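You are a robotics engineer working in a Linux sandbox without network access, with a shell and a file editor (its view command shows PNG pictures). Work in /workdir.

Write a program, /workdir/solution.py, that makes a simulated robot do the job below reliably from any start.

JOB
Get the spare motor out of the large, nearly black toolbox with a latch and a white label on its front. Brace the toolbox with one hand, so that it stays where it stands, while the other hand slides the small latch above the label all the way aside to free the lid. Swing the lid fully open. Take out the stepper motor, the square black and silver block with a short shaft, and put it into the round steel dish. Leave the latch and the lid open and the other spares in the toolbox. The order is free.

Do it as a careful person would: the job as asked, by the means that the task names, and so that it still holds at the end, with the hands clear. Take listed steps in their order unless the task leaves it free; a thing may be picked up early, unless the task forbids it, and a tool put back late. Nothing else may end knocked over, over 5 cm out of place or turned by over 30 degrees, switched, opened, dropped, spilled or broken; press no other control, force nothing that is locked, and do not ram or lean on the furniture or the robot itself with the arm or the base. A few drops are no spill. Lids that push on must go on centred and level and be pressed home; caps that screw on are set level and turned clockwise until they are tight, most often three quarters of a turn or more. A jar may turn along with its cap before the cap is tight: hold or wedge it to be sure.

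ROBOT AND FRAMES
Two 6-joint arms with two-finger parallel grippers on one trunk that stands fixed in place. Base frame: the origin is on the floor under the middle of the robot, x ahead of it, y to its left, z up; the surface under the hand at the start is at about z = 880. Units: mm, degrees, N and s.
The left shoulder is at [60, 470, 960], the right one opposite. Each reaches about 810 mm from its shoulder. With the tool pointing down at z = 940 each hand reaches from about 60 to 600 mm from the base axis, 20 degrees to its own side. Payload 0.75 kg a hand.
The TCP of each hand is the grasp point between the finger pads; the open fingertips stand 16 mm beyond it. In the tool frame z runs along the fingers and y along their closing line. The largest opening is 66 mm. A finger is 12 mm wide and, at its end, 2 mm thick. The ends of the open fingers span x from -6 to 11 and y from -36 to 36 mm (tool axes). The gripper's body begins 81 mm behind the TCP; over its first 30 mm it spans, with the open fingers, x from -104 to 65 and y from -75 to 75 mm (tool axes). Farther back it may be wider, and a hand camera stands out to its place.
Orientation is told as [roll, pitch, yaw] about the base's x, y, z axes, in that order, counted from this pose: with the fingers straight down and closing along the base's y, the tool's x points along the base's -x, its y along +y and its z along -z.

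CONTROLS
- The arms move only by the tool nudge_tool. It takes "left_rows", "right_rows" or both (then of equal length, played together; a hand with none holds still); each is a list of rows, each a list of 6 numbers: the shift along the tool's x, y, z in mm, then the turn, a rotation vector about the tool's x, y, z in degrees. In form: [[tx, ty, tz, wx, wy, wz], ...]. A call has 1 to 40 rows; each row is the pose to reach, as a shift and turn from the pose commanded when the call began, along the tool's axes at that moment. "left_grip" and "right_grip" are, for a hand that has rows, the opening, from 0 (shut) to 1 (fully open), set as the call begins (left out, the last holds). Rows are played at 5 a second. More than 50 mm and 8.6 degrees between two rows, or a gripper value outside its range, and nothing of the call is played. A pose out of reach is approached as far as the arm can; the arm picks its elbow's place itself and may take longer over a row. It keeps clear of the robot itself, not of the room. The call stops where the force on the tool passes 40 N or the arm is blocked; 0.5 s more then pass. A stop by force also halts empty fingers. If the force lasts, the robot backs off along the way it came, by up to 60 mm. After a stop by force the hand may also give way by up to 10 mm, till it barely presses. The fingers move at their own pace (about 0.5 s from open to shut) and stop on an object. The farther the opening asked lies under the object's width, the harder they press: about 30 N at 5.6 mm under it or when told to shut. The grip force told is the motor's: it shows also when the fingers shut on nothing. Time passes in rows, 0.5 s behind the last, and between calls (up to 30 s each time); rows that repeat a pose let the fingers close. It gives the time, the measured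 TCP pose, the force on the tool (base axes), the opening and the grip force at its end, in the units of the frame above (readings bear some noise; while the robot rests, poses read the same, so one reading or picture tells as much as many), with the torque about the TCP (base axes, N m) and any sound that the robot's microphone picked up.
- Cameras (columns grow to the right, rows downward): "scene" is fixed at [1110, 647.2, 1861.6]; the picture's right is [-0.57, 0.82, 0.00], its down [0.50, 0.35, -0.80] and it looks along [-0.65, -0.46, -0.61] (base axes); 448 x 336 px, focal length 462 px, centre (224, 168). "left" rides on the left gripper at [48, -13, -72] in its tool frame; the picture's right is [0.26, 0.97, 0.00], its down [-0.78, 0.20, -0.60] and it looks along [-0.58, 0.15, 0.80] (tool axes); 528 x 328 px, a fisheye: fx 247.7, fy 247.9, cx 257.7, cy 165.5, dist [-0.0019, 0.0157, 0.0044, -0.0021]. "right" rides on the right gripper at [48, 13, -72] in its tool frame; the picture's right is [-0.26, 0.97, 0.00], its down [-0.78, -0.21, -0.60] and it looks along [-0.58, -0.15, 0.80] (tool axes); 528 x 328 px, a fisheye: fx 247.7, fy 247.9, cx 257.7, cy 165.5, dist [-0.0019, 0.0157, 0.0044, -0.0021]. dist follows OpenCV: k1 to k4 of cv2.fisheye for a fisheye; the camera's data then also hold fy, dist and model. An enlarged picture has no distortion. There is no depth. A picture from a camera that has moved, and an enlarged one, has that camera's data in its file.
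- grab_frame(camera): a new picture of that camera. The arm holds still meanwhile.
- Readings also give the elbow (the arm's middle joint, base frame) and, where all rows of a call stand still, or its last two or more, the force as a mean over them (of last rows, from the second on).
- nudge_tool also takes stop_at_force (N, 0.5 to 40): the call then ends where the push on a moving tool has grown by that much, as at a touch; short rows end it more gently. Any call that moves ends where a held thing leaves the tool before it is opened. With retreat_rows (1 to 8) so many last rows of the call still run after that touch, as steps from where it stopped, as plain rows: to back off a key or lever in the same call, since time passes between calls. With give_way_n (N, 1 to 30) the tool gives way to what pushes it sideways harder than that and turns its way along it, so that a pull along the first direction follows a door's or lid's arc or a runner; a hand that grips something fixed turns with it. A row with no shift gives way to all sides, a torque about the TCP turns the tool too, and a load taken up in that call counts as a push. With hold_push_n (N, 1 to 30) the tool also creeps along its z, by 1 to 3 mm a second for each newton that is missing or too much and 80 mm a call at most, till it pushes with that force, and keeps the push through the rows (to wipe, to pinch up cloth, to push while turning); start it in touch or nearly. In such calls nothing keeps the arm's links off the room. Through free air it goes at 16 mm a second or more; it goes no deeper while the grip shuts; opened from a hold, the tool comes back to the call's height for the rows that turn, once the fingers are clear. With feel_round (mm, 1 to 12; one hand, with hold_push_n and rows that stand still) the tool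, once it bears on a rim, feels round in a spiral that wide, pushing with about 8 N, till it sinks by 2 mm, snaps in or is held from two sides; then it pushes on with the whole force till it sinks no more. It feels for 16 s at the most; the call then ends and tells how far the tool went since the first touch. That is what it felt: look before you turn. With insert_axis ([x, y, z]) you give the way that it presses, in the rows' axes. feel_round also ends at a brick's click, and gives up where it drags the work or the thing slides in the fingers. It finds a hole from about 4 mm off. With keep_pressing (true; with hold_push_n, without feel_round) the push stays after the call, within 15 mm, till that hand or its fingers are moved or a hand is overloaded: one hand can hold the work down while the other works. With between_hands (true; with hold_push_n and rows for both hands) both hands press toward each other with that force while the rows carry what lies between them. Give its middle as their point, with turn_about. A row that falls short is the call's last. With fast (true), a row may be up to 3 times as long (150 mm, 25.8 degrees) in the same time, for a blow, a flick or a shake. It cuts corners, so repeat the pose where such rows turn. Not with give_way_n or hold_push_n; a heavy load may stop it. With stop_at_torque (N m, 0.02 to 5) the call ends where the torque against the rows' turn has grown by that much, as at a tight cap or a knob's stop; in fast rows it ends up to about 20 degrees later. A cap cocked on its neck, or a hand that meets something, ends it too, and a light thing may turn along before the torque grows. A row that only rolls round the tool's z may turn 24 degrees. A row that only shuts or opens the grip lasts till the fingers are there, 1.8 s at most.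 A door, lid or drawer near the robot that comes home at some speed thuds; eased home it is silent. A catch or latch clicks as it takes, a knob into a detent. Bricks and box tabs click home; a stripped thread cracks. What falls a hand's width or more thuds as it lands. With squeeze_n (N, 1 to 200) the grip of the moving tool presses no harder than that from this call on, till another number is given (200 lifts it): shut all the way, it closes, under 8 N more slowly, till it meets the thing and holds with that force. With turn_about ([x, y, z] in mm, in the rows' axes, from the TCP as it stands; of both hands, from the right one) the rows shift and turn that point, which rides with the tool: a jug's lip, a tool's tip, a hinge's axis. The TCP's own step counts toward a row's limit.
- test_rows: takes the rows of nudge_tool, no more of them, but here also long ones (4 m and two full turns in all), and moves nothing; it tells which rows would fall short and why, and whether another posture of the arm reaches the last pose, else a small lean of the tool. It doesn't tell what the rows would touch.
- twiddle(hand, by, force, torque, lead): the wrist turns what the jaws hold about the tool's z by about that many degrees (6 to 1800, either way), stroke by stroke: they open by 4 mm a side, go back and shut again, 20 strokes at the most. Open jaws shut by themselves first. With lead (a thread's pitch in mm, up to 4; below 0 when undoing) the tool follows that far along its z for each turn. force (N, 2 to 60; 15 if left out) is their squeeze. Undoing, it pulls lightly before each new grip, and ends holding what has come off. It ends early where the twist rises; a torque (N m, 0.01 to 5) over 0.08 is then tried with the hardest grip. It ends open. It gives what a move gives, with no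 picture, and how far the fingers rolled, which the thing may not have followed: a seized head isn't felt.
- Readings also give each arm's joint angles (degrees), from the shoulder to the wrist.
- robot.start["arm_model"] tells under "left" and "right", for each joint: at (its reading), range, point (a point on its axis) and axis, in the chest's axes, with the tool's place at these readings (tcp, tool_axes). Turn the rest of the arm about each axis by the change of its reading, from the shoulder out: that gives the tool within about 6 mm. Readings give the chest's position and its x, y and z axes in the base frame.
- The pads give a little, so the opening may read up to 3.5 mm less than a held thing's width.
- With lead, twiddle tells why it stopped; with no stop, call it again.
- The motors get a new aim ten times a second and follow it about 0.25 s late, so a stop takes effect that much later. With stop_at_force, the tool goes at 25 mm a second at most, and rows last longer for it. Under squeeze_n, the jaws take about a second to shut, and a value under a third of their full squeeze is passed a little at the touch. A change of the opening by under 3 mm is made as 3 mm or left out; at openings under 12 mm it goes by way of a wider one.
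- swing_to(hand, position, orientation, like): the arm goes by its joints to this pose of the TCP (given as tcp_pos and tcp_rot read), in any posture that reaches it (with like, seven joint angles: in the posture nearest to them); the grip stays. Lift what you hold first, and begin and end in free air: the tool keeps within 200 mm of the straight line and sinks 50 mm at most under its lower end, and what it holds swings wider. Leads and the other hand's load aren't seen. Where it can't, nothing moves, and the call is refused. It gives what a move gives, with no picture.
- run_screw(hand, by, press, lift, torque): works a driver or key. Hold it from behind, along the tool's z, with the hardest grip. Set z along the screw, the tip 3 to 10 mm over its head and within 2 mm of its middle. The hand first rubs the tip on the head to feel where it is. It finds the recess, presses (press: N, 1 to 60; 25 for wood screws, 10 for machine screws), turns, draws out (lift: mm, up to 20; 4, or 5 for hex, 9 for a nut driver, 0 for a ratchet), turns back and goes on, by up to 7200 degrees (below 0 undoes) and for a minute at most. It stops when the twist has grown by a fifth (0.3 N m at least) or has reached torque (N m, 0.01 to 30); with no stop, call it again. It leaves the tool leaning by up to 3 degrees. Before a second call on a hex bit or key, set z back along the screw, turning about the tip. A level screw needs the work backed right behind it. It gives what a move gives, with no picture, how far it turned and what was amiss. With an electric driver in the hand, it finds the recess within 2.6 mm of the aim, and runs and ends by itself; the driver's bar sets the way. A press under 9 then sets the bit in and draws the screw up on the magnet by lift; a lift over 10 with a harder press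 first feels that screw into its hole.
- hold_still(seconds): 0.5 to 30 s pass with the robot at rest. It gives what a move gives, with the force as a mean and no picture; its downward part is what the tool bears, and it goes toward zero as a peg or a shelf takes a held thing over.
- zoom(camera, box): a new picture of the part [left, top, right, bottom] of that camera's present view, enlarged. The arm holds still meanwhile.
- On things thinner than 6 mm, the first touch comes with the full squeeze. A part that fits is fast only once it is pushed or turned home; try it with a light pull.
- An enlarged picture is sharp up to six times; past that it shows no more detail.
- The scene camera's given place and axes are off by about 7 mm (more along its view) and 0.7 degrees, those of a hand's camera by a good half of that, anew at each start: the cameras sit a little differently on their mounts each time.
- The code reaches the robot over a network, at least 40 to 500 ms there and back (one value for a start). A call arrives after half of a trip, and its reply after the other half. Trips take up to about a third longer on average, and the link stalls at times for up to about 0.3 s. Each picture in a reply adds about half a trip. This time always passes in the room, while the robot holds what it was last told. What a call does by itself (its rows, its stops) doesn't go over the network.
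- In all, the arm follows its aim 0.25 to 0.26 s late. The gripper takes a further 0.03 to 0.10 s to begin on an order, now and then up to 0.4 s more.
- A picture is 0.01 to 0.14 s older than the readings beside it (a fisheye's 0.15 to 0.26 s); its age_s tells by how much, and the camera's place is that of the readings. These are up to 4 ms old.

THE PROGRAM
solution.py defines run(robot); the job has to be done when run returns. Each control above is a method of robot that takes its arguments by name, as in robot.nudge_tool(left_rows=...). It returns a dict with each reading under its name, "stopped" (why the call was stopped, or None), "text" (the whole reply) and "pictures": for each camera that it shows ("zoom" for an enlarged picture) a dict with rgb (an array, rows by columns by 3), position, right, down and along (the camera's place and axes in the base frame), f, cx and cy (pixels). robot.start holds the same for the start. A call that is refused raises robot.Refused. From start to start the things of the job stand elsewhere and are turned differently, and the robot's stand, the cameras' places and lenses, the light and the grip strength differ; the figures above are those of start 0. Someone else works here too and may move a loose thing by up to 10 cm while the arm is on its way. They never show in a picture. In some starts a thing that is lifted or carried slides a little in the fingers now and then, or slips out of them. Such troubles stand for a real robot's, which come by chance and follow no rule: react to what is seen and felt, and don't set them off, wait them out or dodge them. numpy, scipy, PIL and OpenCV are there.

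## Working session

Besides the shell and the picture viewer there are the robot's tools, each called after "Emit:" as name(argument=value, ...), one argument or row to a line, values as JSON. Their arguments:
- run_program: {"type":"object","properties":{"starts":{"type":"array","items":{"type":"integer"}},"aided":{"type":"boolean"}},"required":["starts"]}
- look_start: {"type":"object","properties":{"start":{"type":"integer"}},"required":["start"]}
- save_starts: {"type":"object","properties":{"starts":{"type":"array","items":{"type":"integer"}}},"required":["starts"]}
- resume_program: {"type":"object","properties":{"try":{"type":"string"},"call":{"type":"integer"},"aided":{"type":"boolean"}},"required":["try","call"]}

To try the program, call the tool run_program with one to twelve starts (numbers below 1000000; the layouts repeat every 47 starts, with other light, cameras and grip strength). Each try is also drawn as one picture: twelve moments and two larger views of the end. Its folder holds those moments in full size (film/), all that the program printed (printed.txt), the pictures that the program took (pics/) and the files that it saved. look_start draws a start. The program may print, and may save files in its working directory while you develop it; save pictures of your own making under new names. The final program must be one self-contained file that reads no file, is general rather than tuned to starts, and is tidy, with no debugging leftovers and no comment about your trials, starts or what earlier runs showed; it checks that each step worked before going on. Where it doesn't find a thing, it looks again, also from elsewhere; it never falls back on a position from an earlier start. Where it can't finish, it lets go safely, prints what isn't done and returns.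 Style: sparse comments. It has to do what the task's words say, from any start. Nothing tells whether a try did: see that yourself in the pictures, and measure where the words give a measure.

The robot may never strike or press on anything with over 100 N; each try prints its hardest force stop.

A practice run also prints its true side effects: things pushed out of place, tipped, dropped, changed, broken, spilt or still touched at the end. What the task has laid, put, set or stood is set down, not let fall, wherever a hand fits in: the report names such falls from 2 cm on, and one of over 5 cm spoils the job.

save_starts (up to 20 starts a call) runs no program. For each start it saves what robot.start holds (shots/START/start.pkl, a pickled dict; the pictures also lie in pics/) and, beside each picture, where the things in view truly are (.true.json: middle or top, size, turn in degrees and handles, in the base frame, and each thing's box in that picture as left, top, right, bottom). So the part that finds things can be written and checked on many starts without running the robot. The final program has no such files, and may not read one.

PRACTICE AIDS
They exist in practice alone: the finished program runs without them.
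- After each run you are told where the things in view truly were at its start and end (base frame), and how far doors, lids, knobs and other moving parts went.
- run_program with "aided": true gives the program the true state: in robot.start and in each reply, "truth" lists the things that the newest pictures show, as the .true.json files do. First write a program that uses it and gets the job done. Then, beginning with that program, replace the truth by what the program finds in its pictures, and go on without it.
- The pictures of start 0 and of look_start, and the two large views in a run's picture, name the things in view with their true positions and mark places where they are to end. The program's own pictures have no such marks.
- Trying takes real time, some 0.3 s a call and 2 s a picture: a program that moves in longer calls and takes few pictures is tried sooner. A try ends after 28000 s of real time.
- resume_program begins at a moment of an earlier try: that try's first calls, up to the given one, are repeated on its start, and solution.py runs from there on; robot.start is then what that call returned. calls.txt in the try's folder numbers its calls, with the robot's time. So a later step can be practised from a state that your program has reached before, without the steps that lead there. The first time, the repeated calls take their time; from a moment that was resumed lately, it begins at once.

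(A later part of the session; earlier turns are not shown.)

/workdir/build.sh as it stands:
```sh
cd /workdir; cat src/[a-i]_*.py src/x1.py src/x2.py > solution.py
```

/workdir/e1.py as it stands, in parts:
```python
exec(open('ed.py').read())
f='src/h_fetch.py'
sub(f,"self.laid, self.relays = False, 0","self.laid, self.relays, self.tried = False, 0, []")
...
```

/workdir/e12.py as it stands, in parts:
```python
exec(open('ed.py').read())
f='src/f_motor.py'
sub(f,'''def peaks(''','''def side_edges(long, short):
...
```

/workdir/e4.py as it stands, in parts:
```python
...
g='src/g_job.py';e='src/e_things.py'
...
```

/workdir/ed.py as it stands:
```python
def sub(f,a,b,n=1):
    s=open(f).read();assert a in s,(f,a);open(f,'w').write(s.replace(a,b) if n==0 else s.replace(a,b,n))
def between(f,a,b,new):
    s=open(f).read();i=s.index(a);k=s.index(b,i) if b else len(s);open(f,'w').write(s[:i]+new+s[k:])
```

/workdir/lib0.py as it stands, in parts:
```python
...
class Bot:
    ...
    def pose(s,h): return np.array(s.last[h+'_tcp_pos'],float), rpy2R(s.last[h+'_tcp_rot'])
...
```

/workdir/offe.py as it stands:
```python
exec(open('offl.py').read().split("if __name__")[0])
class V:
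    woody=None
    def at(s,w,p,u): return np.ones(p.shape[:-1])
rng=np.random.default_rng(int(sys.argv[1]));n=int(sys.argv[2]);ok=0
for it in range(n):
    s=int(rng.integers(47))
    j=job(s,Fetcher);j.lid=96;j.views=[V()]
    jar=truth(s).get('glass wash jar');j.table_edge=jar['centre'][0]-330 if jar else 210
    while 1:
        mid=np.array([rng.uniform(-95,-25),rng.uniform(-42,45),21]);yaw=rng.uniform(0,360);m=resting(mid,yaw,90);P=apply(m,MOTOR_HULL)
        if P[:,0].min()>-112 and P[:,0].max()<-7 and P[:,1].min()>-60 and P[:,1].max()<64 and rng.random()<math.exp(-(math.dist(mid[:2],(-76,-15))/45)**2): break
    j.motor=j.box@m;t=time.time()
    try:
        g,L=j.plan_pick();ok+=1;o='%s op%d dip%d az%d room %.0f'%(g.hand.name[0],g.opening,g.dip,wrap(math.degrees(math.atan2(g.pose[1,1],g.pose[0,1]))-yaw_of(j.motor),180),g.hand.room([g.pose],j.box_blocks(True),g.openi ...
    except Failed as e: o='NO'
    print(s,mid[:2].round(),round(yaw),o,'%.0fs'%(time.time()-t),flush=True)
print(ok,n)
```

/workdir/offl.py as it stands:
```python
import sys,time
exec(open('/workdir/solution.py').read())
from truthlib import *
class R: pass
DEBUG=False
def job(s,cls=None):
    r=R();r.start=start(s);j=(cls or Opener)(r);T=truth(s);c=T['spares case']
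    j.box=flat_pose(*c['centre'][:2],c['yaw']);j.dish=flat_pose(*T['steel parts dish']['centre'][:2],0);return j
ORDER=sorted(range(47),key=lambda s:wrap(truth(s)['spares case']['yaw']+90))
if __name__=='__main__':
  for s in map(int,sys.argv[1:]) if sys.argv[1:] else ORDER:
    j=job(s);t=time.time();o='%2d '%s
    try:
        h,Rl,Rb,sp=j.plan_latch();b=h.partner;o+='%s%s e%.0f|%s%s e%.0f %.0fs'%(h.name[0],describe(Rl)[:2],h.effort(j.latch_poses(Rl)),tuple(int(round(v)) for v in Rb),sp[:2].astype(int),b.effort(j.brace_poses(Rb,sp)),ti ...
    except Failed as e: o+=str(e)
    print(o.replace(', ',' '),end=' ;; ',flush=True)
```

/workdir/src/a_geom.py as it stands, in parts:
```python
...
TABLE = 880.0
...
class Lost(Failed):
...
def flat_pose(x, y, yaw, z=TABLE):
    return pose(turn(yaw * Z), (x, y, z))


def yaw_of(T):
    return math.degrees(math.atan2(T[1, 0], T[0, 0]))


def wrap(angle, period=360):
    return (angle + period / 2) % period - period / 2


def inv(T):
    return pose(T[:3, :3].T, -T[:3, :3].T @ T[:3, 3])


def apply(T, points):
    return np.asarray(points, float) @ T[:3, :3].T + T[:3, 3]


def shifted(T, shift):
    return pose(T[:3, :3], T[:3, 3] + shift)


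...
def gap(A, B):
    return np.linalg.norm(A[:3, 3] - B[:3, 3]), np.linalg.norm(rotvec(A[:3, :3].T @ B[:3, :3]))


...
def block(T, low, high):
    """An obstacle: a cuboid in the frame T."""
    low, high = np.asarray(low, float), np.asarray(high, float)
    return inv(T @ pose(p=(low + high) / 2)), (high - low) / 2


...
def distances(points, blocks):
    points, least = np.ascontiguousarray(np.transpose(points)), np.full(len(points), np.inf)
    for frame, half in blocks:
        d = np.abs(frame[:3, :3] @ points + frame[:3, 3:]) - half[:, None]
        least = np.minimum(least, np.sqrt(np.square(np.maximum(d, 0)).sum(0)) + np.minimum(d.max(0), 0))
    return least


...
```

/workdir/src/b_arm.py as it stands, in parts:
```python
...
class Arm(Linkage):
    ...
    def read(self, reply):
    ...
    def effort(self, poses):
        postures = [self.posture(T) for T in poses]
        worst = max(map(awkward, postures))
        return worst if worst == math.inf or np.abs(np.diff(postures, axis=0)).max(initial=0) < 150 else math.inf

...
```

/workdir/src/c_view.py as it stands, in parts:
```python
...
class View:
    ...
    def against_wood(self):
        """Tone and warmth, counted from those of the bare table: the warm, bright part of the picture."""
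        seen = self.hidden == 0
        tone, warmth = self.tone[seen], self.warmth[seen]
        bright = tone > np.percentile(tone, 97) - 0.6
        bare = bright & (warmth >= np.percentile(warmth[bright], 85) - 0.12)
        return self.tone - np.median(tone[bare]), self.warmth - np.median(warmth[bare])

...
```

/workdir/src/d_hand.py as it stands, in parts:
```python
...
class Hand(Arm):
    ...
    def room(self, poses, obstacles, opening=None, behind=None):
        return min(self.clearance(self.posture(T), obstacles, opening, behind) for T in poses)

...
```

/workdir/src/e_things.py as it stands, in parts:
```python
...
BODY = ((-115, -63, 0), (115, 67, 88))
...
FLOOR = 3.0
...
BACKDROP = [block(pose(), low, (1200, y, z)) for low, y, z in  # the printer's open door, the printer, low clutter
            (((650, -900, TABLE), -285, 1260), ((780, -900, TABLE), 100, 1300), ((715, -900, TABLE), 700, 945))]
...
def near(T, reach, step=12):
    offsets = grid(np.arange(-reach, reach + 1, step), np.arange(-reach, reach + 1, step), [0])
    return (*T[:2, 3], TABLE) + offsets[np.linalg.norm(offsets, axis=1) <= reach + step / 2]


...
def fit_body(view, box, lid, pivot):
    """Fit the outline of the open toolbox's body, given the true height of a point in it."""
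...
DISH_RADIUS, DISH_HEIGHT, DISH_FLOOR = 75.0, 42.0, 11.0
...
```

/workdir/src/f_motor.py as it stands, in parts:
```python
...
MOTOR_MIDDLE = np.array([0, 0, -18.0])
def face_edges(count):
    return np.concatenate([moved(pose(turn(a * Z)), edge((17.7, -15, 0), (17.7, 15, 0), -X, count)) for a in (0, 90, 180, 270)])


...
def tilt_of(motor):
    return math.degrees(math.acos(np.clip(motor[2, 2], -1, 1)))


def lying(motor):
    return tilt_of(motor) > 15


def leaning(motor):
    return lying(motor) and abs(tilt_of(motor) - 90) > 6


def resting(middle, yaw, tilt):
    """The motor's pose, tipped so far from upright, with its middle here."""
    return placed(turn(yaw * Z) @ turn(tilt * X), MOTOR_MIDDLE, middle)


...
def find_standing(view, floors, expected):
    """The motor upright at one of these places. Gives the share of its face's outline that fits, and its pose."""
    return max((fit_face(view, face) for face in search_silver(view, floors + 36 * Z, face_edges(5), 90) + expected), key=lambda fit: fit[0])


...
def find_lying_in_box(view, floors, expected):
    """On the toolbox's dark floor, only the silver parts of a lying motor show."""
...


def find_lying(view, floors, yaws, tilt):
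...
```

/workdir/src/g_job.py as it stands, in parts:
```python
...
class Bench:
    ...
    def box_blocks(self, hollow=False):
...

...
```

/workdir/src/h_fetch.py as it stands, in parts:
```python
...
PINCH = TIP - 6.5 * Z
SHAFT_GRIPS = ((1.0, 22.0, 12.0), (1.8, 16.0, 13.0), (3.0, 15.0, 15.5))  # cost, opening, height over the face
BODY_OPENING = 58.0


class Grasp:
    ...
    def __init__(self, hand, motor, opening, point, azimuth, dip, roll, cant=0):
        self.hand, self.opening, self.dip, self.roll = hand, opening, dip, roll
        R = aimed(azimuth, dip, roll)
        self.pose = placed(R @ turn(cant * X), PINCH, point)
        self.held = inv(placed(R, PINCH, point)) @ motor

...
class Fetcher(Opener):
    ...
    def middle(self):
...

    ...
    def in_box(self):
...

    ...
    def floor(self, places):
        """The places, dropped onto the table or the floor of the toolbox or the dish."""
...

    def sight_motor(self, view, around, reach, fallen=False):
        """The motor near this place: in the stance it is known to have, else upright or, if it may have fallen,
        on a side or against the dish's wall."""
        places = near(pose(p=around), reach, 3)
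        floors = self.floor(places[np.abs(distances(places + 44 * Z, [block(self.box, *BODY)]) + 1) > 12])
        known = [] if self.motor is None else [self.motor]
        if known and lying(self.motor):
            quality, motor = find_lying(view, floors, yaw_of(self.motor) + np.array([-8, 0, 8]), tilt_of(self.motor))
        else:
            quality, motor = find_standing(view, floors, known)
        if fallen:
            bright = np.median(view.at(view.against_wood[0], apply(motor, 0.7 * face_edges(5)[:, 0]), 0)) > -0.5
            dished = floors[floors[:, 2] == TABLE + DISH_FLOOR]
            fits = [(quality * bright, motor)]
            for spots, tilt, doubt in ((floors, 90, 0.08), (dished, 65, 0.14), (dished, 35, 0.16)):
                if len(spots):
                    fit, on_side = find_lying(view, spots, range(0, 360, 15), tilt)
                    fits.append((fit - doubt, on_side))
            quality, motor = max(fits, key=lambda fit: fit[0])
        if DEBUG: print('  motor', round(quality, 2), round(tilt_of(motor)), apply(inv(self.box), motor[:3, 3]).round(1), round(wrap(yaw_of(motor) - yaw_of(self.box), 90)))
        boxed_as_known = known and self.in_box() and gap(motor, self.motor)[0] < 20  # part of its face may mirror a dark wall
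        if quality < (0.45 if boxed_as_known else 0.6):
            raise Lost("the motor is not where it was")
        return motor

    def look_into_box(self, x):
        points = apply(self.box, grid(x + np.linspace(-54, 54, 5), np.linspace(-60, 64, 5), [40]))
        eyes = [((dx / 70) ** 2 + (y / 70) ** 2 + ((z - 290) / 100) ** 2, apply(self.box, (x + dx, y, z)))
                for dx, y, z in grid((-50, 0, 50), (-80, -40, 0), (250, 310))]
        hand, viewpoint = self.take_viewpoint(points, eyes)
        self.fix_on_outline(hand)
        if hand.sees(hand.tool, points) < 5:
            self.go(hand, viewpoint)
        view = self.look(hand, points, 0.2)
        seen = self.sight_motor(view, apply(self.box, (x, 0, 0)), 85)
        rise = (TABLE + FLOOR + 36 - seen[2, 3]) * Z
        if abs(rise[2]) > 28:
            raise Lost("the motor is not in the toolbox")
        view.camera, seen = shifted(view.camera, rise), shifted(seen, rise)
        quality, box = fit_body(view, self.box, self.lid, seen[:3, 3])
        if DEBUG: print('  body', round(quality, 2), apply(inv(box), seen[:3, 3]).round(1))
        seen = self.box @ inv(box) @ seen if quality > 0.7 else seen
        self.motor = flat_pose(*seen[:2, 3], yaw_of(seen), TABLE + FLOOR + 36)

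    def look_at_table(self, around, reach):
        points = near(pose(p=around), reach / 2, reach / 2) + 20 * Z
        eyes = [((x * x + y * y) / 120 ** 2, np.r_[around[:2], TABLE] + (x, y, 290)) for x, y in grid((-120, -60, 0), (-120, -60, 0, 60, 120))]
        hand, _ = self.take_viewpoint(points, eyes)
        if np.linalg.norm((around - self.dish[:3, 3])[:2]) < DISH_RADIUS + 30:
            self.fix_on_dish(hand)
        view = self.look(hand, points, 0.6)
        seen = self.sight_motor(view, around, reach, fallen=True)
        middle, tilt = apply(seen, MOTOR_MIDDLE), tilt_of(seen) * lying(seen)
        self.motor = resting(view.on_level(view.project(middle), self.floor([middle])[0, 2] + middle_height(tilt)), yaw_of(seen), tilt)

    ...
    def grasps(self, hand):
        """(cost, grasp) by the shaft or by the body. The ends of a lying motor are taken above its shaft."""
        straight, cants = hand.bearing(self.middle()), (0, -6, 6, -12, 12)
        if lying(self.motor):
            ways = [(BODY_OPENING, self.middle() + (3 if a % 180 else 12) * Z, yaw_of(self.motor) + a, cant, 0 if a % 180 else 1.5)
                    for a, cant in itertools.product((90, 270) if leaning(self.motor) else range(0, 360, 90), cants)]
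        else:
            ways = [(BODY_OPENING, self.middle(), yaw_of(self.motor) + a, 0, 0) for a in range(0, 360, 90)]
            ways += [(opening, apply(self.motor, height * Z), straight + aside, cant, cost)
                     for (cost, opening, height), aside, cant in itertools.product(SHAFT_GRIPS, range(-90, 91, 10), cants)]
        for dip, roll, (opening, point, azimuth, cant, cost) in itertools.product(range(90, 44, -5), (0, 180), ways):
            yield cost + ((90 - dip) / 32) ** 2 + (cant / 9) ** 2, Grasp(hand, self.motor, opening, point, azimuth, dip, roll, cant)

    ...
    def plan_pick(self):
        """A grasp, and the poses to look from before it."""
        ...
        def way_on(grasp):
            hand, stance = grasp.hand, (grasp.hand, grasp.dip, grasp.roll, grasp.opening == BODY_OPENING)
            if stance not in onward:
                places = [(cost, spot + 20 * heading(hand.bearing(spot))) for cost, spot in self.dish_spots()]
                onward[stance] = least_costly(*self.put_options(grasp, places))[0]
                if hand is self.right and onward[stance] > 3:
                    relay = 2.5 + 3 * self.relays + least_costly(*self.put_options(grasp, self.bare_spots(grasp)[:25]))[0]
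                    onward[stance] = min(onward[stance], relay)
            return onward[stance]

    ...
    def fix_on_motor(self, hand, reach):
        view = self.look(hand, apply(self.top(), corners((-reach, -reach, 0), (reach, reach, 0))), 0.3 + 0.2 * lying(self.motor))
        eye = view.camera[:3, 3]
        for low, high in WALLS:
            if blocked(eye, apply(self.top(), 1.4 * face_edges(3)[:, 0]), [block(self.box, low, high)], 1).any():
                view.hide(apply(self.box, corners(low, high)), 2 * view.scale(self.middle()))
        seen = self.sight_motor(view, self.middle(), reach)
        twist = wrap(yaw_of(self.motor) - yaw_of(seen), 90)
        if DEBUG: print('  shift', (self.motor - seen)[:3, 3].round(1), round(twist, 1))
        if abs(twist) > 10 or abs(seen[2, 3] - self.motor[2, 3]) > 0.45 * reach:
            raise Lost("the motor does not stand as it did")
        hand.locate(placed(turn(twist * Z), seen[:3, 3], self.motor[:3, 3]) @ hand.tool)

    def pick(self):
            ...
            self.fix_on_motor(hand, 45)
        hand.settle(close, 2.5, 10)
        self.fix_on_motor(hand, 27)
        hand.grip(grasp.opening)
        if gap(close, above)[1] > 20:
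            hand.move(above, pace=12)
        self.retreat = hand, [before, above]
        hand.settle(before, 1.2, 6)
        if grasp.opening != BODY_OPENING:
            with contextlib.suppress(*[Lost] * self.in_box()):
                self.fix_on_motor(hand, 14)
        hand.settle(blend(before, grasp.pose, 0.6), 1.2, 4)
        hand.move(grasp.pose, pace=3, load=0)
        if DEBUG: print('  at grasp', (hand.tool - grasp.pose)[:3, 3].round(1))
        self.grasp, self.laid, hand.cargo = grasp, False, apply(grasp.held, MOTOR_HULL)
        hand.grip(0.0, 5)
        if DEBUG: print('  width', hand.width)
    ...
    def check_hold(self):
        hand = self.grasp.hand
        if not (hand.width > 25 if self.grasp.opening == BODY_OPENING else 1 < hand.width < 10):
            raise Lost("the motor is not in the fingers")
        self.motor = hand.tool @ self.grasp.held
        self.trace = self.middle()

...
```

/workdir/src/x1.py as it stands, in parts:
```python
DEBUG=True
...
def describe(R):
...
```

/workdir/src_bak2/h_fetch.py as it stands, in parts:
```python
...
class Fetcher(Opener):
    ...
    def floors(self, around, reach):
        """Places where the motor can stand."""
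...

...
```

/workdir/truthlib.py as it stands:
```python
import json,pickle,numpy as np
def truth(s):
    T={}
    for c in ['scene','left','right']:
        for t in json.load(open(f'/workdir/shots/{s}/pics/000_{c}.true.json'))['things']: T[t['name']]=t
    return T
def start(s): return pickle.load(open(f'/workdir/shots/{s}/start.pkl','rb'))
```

```bash
cd /workdir; cat > e13.py <<'E'
exec(open('ed.py').read())
f='src/h_fetch.py'
sub(f,'''SHAFT_GRIPS = ((1.0, 22.0, 12.0), (1.8, 16.0, 13.0), (3.0, 15.0, 15.5))  # cost, opening, height over the face
BODY_OPENING = 58.0
''','''SHAFT_GRIPS = ((1.0, 22.0, 12.0), (1.8, 16.0, 13.0), (3.0, 15.0, 15.5))  # cost, opening, height over the face
BODY_GRIPS = ((0.0, 58.0, 3.0), (3.0, 45.0, 11.0))  # cost, opening, height over the middle
''')
sub(f,'''        self.hand, self.opening, self.dip, self.roll = hand, opening, dip, roll
''','''        self.hand, self.opening, self.dip, self.roll, self.by_body = hand, opening, dip, roll, opening > 36
''')
sub(f,'''            ways = [(BODY_OPENING, self.middle() + (3 if a % 180 else 12) * Z, yaw_of(self.motor) + a, cant, 0 if a % 180 else 1.5)
                    for a, cant in itertools.product((90, 270) if leaning(self.motor) else range(0, 360, 90), cants)]
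        else:
            ways = [(BODY_OPENING, self.middle(), yaw_of(self.motor) + a, 0, 0) for a in range(0, 360, 90)]
''','''            sides = (90, 270) if leaning(self.motor) else range(0, 360, 90)
            ways = [(opening, self.middle() + (height if a % 180 else 12) * Z, yaw_of(self.motor) + a, cant, cost + 1.5 * (a % 180 == 0))
                    for (cost, opening, height), a, cant in itertools.product(BODY_GRIPS, sides, cants)]
        else:
            ways = [(BODY_GRIPS[0][1], self.middle(), yaw_of(self.motor) + a, 0, 0) for a in range(0, 360, 90)]
''')
sub(f,'grasp.roll, grasp.opening == BODY_OPENING)','grasp.roll, grasp.by_body)')
sub(f,'if grasp.opening != BODY_OPENING:','if grasp.opening < BODY_GRIPS[0][1]:')
sub(f,'if self.grasp.opening == BODY_OPENING else','if self.grasp.by_body else')
sub(f,'''        if known and lying(self.motor):
            quality, motor = find_lying(view, floors, yaw_of(self.motor) + np.array([-8, 0, 8]), tilt_of(self.motor))
        else:
            quality, motor = find_standing(view, floors, known)
''','''        boxed = floors[:, 2] == TABLE + FLOOR
        if not known or not lying(self.motor):
            quality, motor = find_standing(view, floors, known)
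        elif self.in_box():
            quality, motor = find_lying_in_box(view, floors, known)
        else:
            quality, motor = find_lying(view, floors, yaw_of(self.motor) + np.array([-8, 0, 8]), tilt_of(self.motor))
        if not known and boxed.any():
            fit, on_side = find_lying_in_box(view, floors[boxed], [])
            quality, motor = (fit, on_side) if fit > max(0.6, quality - 0.15) else (quality, motor)
''')
E
python3 e13.py; grep -n BODY_OPENING src/*.py; sed -n 55,100p src/h_fetch.py
```

```text
    def floor(self, places):
        """The places, dropped onto the table or the floor of the toolbox or the dish."""
        places = np.array(places, float) * (1, 1, 0) + TABLE * Z
        boxed = distances(places + 44 * Z, [block(self.box, *BODY)]) < 0
        dished = np.linalg.norm(places - self.dish[:3, 3], axis=1) < DISH_RADIUS
        return places + (FLOOR * boxed + DISH_FLOOR * dished)[:, None] * Z

    def sight_motor(self, view, around, reach, fallen=False):
        """The motor near this place: in the stance it is known to have, else upright or, if it may have fallen,
        on a side or against the dish's wall."""
        places = near(pose(p=around), reach, 3)
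        floors = self.floor(places[np.abs(distances(places + 44 * Z, [block(self.box, *BODY)]) + 1) > 12])
        known = [] if self.motor is None else [self.motor]
        boxed = floors[:, 2] == TABLE + FLOOR
        if not known or not lying(self.motor):
            quality, motor = find_standing(view, floors, known)
        elif self.in_box():
            quality, motor = find_lying_in_box(view, floors, known)
        else:
            quality, motor = find_lying(view, floors, yaw_of(self.motor) + np.array([-8, 0, 8]), tilt_of(self.motor))
        if not known and boxed.any():
            fit, on_side = find_lying_in_box(view, floors[boxed], [])
            quality, motor = (fit, on_side) if fit > max(0.6, quality - 0.15) else (quality, motor)
        if fallen:
            bright = np.median(view.at(view.against_wood[0], apply(motor, 0.7 * face_edges(5)[:, 0]), 0)) > -0.5
            dished = floors[floors[:, 2] == TABLE + DISH_FLOOR]
            fits = [(quality * bright, motor)]
            for spots, tilt, doubt in ((floors, 90, 0.08), (dished, 65, 0.14), (dished, 35, 0.16)):
                if len(spots):
                    fit, on_side = find_lying(view, spots, range(0, 360, 15), tilt)
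                    fits.append((fit - doubt, on_side))
            quality, motor = max(fits, key=lambda fit: fit[0])
        if DEBUG: print('  motor', round(quality, 2), round(tilt_of(motor)), apply(inv(self.box), motor[:3, 3]).round(1), round(wrap(yaw_of(motor) - yaw_of(self.box), 90)))
        boxed_as_known = known and self.in_box() and gap(motor, self.motor)[0] < 20  # part of its face may mirror a dark wall
        if quality < (0.45 if boxed_as_known else 0.6):
            raise Lost("the motor is not where it was")
        return motor

    def look_into_box(self, x):
        points = apply(self.box, grid(x + np.linspace(-54, 54, 5), np.linspace(-60, 64, 5), [40]))
        eyes = [((dx / 70) ** 2 + (y / 70) ** 2 + ((z - 290) / 100) ** 2, apply(self.box, (x + dx, y, z)))
                for dx, y, z in grid((-50, 0, 50), (-80, -40, 0), (250, 310))]
        hand, viewpoint = self.take_viewpoint(points, eyes)
        self.fix_on_outline(hand)
        if hand.sees(hand.tool, points) < 5:
```

```bash
cd /workdir; cat > e14.py <<'E'
exec(open('ed.py').read())
f='src/h_fetch.py'
between(f,'    def sight_motor(','    def look_into_box','''    def floors_near(self, around, reach):
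        places = near(pose(p=around), reach, 3)
        return self.floor(places[np.abs(distances(places + 44 * Z, [block(self.box, *BODY)]) + 1) > 12])

''')
sub(f,'''        seen = self.sight_motor(view, apply(self.box, (x, 0, 0)), 85)
        rise = (TABLE + FLOOR + 36 - seen[2, 3]) * Z
        if abs(rise[2]) > 28:
            raise Lost("the motor is not in the toolbox")
        view.camera, seen = shifted(view.camera, rise), shifted(seen, rise)
        quality, box = fit_body(view, self.box, self.lid, seen[:3, 3])
        if DEBUG: print('  body', round(quality, 2), apply(inv(box), seen[:3, 3]).round(1))
        seen = self.box @ inv(box) @ seen if quality > 0.7 else seen
        self.motor = flat_pose(*seen[:2, 3], yaw_of(seen), TABLE + FLOOR + 36)
''','''        quality, seen = find_in_box(view, self.floors_near(apply(self.box, (x, 0, 0)), 85))
        if DEBUG: sighted(self, quality, seen)
        top = apply(seen, MOTOR_MIDDLE) + 18 * Z
        rise = (TABLE + FLOOR + 36 - top[2]) * Z
        if quality < 0.6 or abs(rise[2]) > 28:
            raise Lost("the motor is not in the toolbox")
        view.camera = shifted(view.camera, rise)
        quality, box = fit_body(view, self.box, self.lid, top + rise)
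        if DEBUG: print('  body', round(quality, 2), apply(inv(box), top + rise).round(1))
        seen = self.box @ inv(box) @ shifted(seen, rise) if quality > 0.7 else seen
        self.motor = resting(np.r_[apply(seen, MOTOR_MIDDLE)[:2], TABLE + FLOOR + 18], yaw_of(seen), 90 * lying(seen))
''')
sub(f,'''        seen = self.sight_motor(view, around, reach, fallen=True)
''','''        quality, seen = find_in_open(view, self.floors_near(around, reach))
        if DEBUG: sighted(self, quality, seen)
        if quality < 0.6:
            raise Lost("the motor is not on the table")
''')
sub(f,'''        seen = self.sight_motor(view, self.middle(), reach)
''','''        quality, seen = find_again(view, self.floors_near(self.middle(), reach), self.motor, self.in_box())
        if DEBUG: sighted(self, quality, seen)
        boxed_as_known = self.in_box() and gap(seen, self.motor)[0] < 20  # part of its face may mirror a dark wall
        if quality < (0.45 if boxed_as_known else 0.6):
            raise Lost("the motor is not where it was")
''')
f='src/f_motor.py'
s=open(f).read()
s+='''

def find_in_box(view, floors):
    """A lying motor's upper side is square too, so a fair fit of cap and shaft goes before one of the face."""
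    upright, on_side = find_standing(view, floors, []), find_lying_in_box(view, floors, [])
    return on_side if on_side[0] > max(0.6, upright[0] - 0.15) else upright


def find_in_open(view, floors):
    """The motor on the table or in the dish: upright, on a side, or leaning against the dish's wall."""
    quality, motor = find_standing(view, floors, [])
    bright = np.median(view.at(view.against_wood[0], apply(motor, 0.7 * face_edges(5)[:, 0]), 0)) > -0.5
    fits, unboxed, dished = [(quality * bright, motor)], floors[:, 2] != TABLE + FLOOR, floors[:, 2] == TABLE + DISH_FLOOR
    for where, tilt, doubt in ((unboxed, 90, 0.08), (dished, 65, 0.14), (dished, 35, 0.16)):
        if where.any():
            quality, motor = find_lying(view, floors[where], range(0, 360, 15), tilt)
            fits.append((quality - doubt, motor))
    return max(fits, key=lambda fit: fit[0])


def find_again(view, floors, motor, boxed):
    """The motor in the stance that it is known to have."""
    if not lying(motor):
        return find_standing(view, floors, [motor])
    if boxed:
        return find_lying_in_box(view, floors, [motor])
    return find_lying(view, floors, yaw_of(motor) + np.array([-8, 0, 8]), tilt_of(motor))
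'''
open(f,'w').write(s)
open('src/x1.py','a').write('''def sighted(j,quality,motor):
    print('  motor', round(quality, 2), round(tilt_of(motor)), apply(inv(j.box), apply(motor,MOTOR_MIDDLE)).round(1), round(wrap(yaw_of(motor) - yaw_of(j.box), 360 if lying(motor) else 90)))
''')
E
python3 e14.py; sh build.sh; python3 offe.py 1 20 > o1.txt & python3 offe.py 2 20 > o2.txt; wait; cat o1.txt o2.txt; cat src/y5.py; grep -n "left the tool" runs/047_start495/calls.txt | head -3
```

```text
22 [-73.  -5.] 298 r op45 dip80 az-87 room 2 1s
24 [-57. -40.] 271 r op45 dip80 az-90 room 4 2s
38 [-40. -16.] 163 NO 0s
15 [-67. -24.] 94 r op45 dip85 az88 room 5 3s
2 [-40. -25.] 289 NO 0s
13 [-50.  28.] 347 r op45 dip75 az0 room 3 1s
1 [-32.  -5.] 212 NO 0s
22 [-49. -21.] 277 NO 0s
40 [-69. -14.] 249 l op45 dip85 az88 room 1 0s
39 [-66. -33.] 228 NO 0s
1 [-49.  -4.] 312 NO 0s
34 [-38. -12.] 196 NO 0s
35 [-78. -20.] 26 NO 1s
46 [-66.  16.] 164 NO 0s
21 [-44. -10.] 161 NO 0s
39 [-87. -24.] 102 NO 0s
33 [-60. -35.] 176 NO 0s
14 [-82.  -8.] 83 NO 0s
27 [-70.  14.] 137 l op58 dip75 az-90 room 1 0s
18 [-75.  23.] 159 NO 0s
6 20
39 [-76.  15.] 202 NO 0s
12 [-82. -12.] 184 NO 1s
41 [-47. -13.] 188 l op45 dip90 az0 room 1 0s
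36 [-81. -27.] 65 NO 1s
7 [-63.   0.] 223 r op45 dip80 az1 room 2 4s
5 [-52.   2.] 347 NO 0s
5 [-69.   4.] 2 NO 0s
32 [-80.  -4.] 109 NO 0s
0 [-68.  -3.] 290 r op45 dip75 az-88 room 2 1s
13 [-33.   7.] 257 NO 0s
22 [-51.  18.] 321 NO 0s
25 [-45.  22.] 350 r op45 dip75 az-1 room 3 1s
9 [-70. -25.] 171 NO 0s
12 [-64. -22.] 24 l op45 dip85 az-1 room 2 1s
15 [-51.   1.] 88 l op45 dip70 az2 room 3 3s
16 [-65.  15.] 336 r op45 dip85 az1 room 2 1s
37 [-84. -20.] 57 NO 1s
30 [-76.  -6.] 96 r op45 dip85 az0 room 1 2s
24 [-75. -14.] 65 r op45 dip75 az86 room 2 1s
2 [-82. -16.] 20 NO 0s
9 20

def run(robot):
    global JOB
    prime(robot);j=JOB=Job(robot);j.box=flat_pose(560,25,30);j.dish=flat_pose(320,125,0);h=j.right
    h.camera=nudged(h.camera,np.array([-.3,4,5.2,0,0,0]));n=[0]
    mv=h.move
    def shot(tag):
        v=h.look(apply(h.tool,corners((-25,5,0),(35,60,50))),0.1,hide=False);im=((v.rgb/255)**.6*255).astype(np.uint8).copy()
        for p in np.r_[cuboid_edges((-90,-74,92),(-35,-63,96),4)[:,0]]:
            cv2.circle(im,tuple(int(a) for a in v.project(apply(j.box,p))),1,(255,0,0),-1)
        cv2.imwrite('lip%d.png'%n[0],im[...,::-1]);n[0]+=1
        print(tag,[apply(inv(j.box)@h.tool,(x,s*33,16)).round(1) for s in (1,-1) for x in (-1.3,8.8)])
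    def move(*T,**kw):
        if len(T)>8 and kw.get('load')==0:
            shot('under')
            for a in (2,4,6): mv(*T[a-2:a],**kw);shot(a)
            raise Failed('x')
        mv(*T,**kw)
    h.move=move
    try: j.open_lid()
    except Failed as e: print(e)
```

```bash
cd /workdir; cat > offg.py <<'E'
exec(open('offl.py').read().split("if __name__")[0])
rng=np.random.default_rng(int(sys.argv[1]));n=int(sys.argv[2]);R_=[]
spots=[(x,y) for x in (-68,-60,-52) for y in (-12,-2,8)]
for it in range(n):
    s=int(rng.integers(47));j=job(s,Fetcher);j.lid=96;yaw=rng.uniform(0,360);row=[]
    for x,y in spots:
        j.motor=j.box@resting(np.array([x,y,21.]),yaw,90);things=j.box_blocks(True)+BACKDROP
        best=max([hand.room([g.pose],things,g.opening) for hand in j.hands for c,g in j.grasps(hand) if g.opening<50 and g.dip>62 and hand.effort([g.pose])<20]+[-9])
        row.append(best)
    R_.append(row);print(s,round(yaw),np.round(row).astype(int),flush=True)
print(spots);print((np.array(R_)>1).mean(0),np.mean(R_,0).round(1))
E
python3 offg.py 1 16 > o1.txt & python3 offg.py 2 16 > o2.txt; wait; cat o1.txt o2.txt
```

```text
22 342 [ 3  3  1  0  0  1 -1  0  1]
24 52 [3 2 3 3 4 4 3 5 3]
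38 112 [-1 -1 -1 -1 -1 -1 -1 -1 -1]
44 152 [-1 -2  0 -1 -2  0 -1 -2  1]
12 147 [4 2 3 2 3 3 2 3 3]
38 198 [-1  0 -1 -1  0 -1 -1 -1 -3]
4 271 [6 6 5 5 5 4 4 5 5]
1 194 [3 3 2 3 3 2 3 3 3]
38 284 [ 0 -1 -1 -1 -1 -1 -1 -1 -3]
15 109 [3 3 3 3 3 2 2 2 2]
5 48 [-4 -6 -9 -4 -4 -7 -3 -4 -2]
21 145 [-4 -1 -1 -4 -1 -1 -3 -1 -1]
42 94 [ 1  0 -1  2  3  4  1  4  4]
9 270 [5 4 4 4 4 3 2 2 2]
2 175 [5 5 5 5 5 5 4 4 4]
13 353 [5 5 4 5 5 5 3 4 4]
[(-68, -12), (-68, -2), (-68, 8), (-60, -12), (-60, -2), (-60, 8), (-52, -12), (-52, -2), (-52, 8)]
[0.56 0.56 0.5  0.56 0.56 0.56 0.5  0.56 0.62] [1.6 1.3 1.  1.3 1.5 1.3 0.7 1.2 1.3]
39 107 [3 3 3 3 2 2 0 2 2]
12 293 [3 2 2 2 2 2 2 2 2]
21 216 [-2 -6 -3 -2 -2 -3 -2 -5 -3]
4 262 [5 5 4 5 5 5 3 4 5]
46 20 [-2 -2 -2 -2 -1 -4 -4 -2 -4]
8 99 [1 1 3 2 3 3 2 3 3]
9 202 [ 0  1  2  0 -1  1 -1 -1  0]
30 54 [3 2 4 3 4 4 2 4 2]
35 241 [4 3 2 2 3 3 2 3 2]
20 152 [-2 -2  0 -2 -2  0 -2 -1  0]
10 348 [ 4  4  3  2  3  2 -1  2  2]
29 246 [2 3 2 3 3 3 2 2 2]
17 67 [-2 -1 -4 -2 -1  0 -2 -1 -1]
18 125 [-1 -1 -1 -1 -1 -1 -2 -3 -2]
27 321 [-1  2  2 -1  1  2 -1  2  3]
24 279 [4 4 3 5 4 3 4 3 3]
[(-68, -12), (-68, -2), (-68, 8), (-60, -12), (-60, -2), (-60, 8), (-52, -12), (-52, -2), (-52, 8)]
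[0.5  0.62 0.69 0.56 0.62 0.62 0.44 0.62 0.62] [1.2 1.2 1.3 1.  1.5 1.3 0.3 0.9 1. ]
```

```bash
cd /workdir; cat > offh.py <<'E'
exec(open('offl.py').read().split("if __name__")[0])
class V:
    woody=None
    def at(s,w,p,u): return np.ones(p.shape[:-1])
j=job(495%47,Fetcher);j.lid=96;j.views=[V()];j.table_edge=210;DEBUG=True
j.motor=j.box@resting(np.array([-64.5,19.5,21.]),157,90);things=j.box_blocks(True)+BACKDROP
L=sorted([(round(hand.room([g.pose],things,g.opening),1),hand.name,g.opening,describe(g.pose[:3,:3]),round(c,1)) for hand in j.hands for c,g in j.grasps(hand) if hand.effort([g.pose])<20])[::-1]
print(L[:8])
try: g,L=j.plan_pick();print(g.hand.name,g.opening,describe(g.pose[:3,:3]))
except Failed as e: print(e)
E
python3 offh.py; grep -n -B3 -A3 "left the" runs/047_start495/calls.txt | cut -c1-200 | head -20; tail -3 runs/047_start495/calls.txt | cut -c1-200
```

```text
[(np.float64(2.1), 'right', 45.0, (145, 77, -113), 4.8), (np.float64(0.7), 'right', 45.0, (128, 74, -130), 4.9), (np.float64(-0.5), 'right', 45.0, (108, 78, -149), 3.5), (np.float64(-0.6), 'right', 58.0, (108, 78, -149), 0.5), (np.float64(-0.7), 'right', 58.0, (94, 69, -164), 0.8), (np.float64(-0.7), 'right', 45.0, (77, 75, 180), 3.2), (np.float64(-0.7), 'right', 45.0, (50, 62, 156), 5.4), (np.float64(-0.9), 'right', 45.0, (94, 69, -164), 3.8)]
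plan to take the motor 17.9
right 45.0 (145, 77, -113)
413 1102.4 s nudge_tool
414 1102.6 s zoom
415 1109.5 s nudge_tool
```

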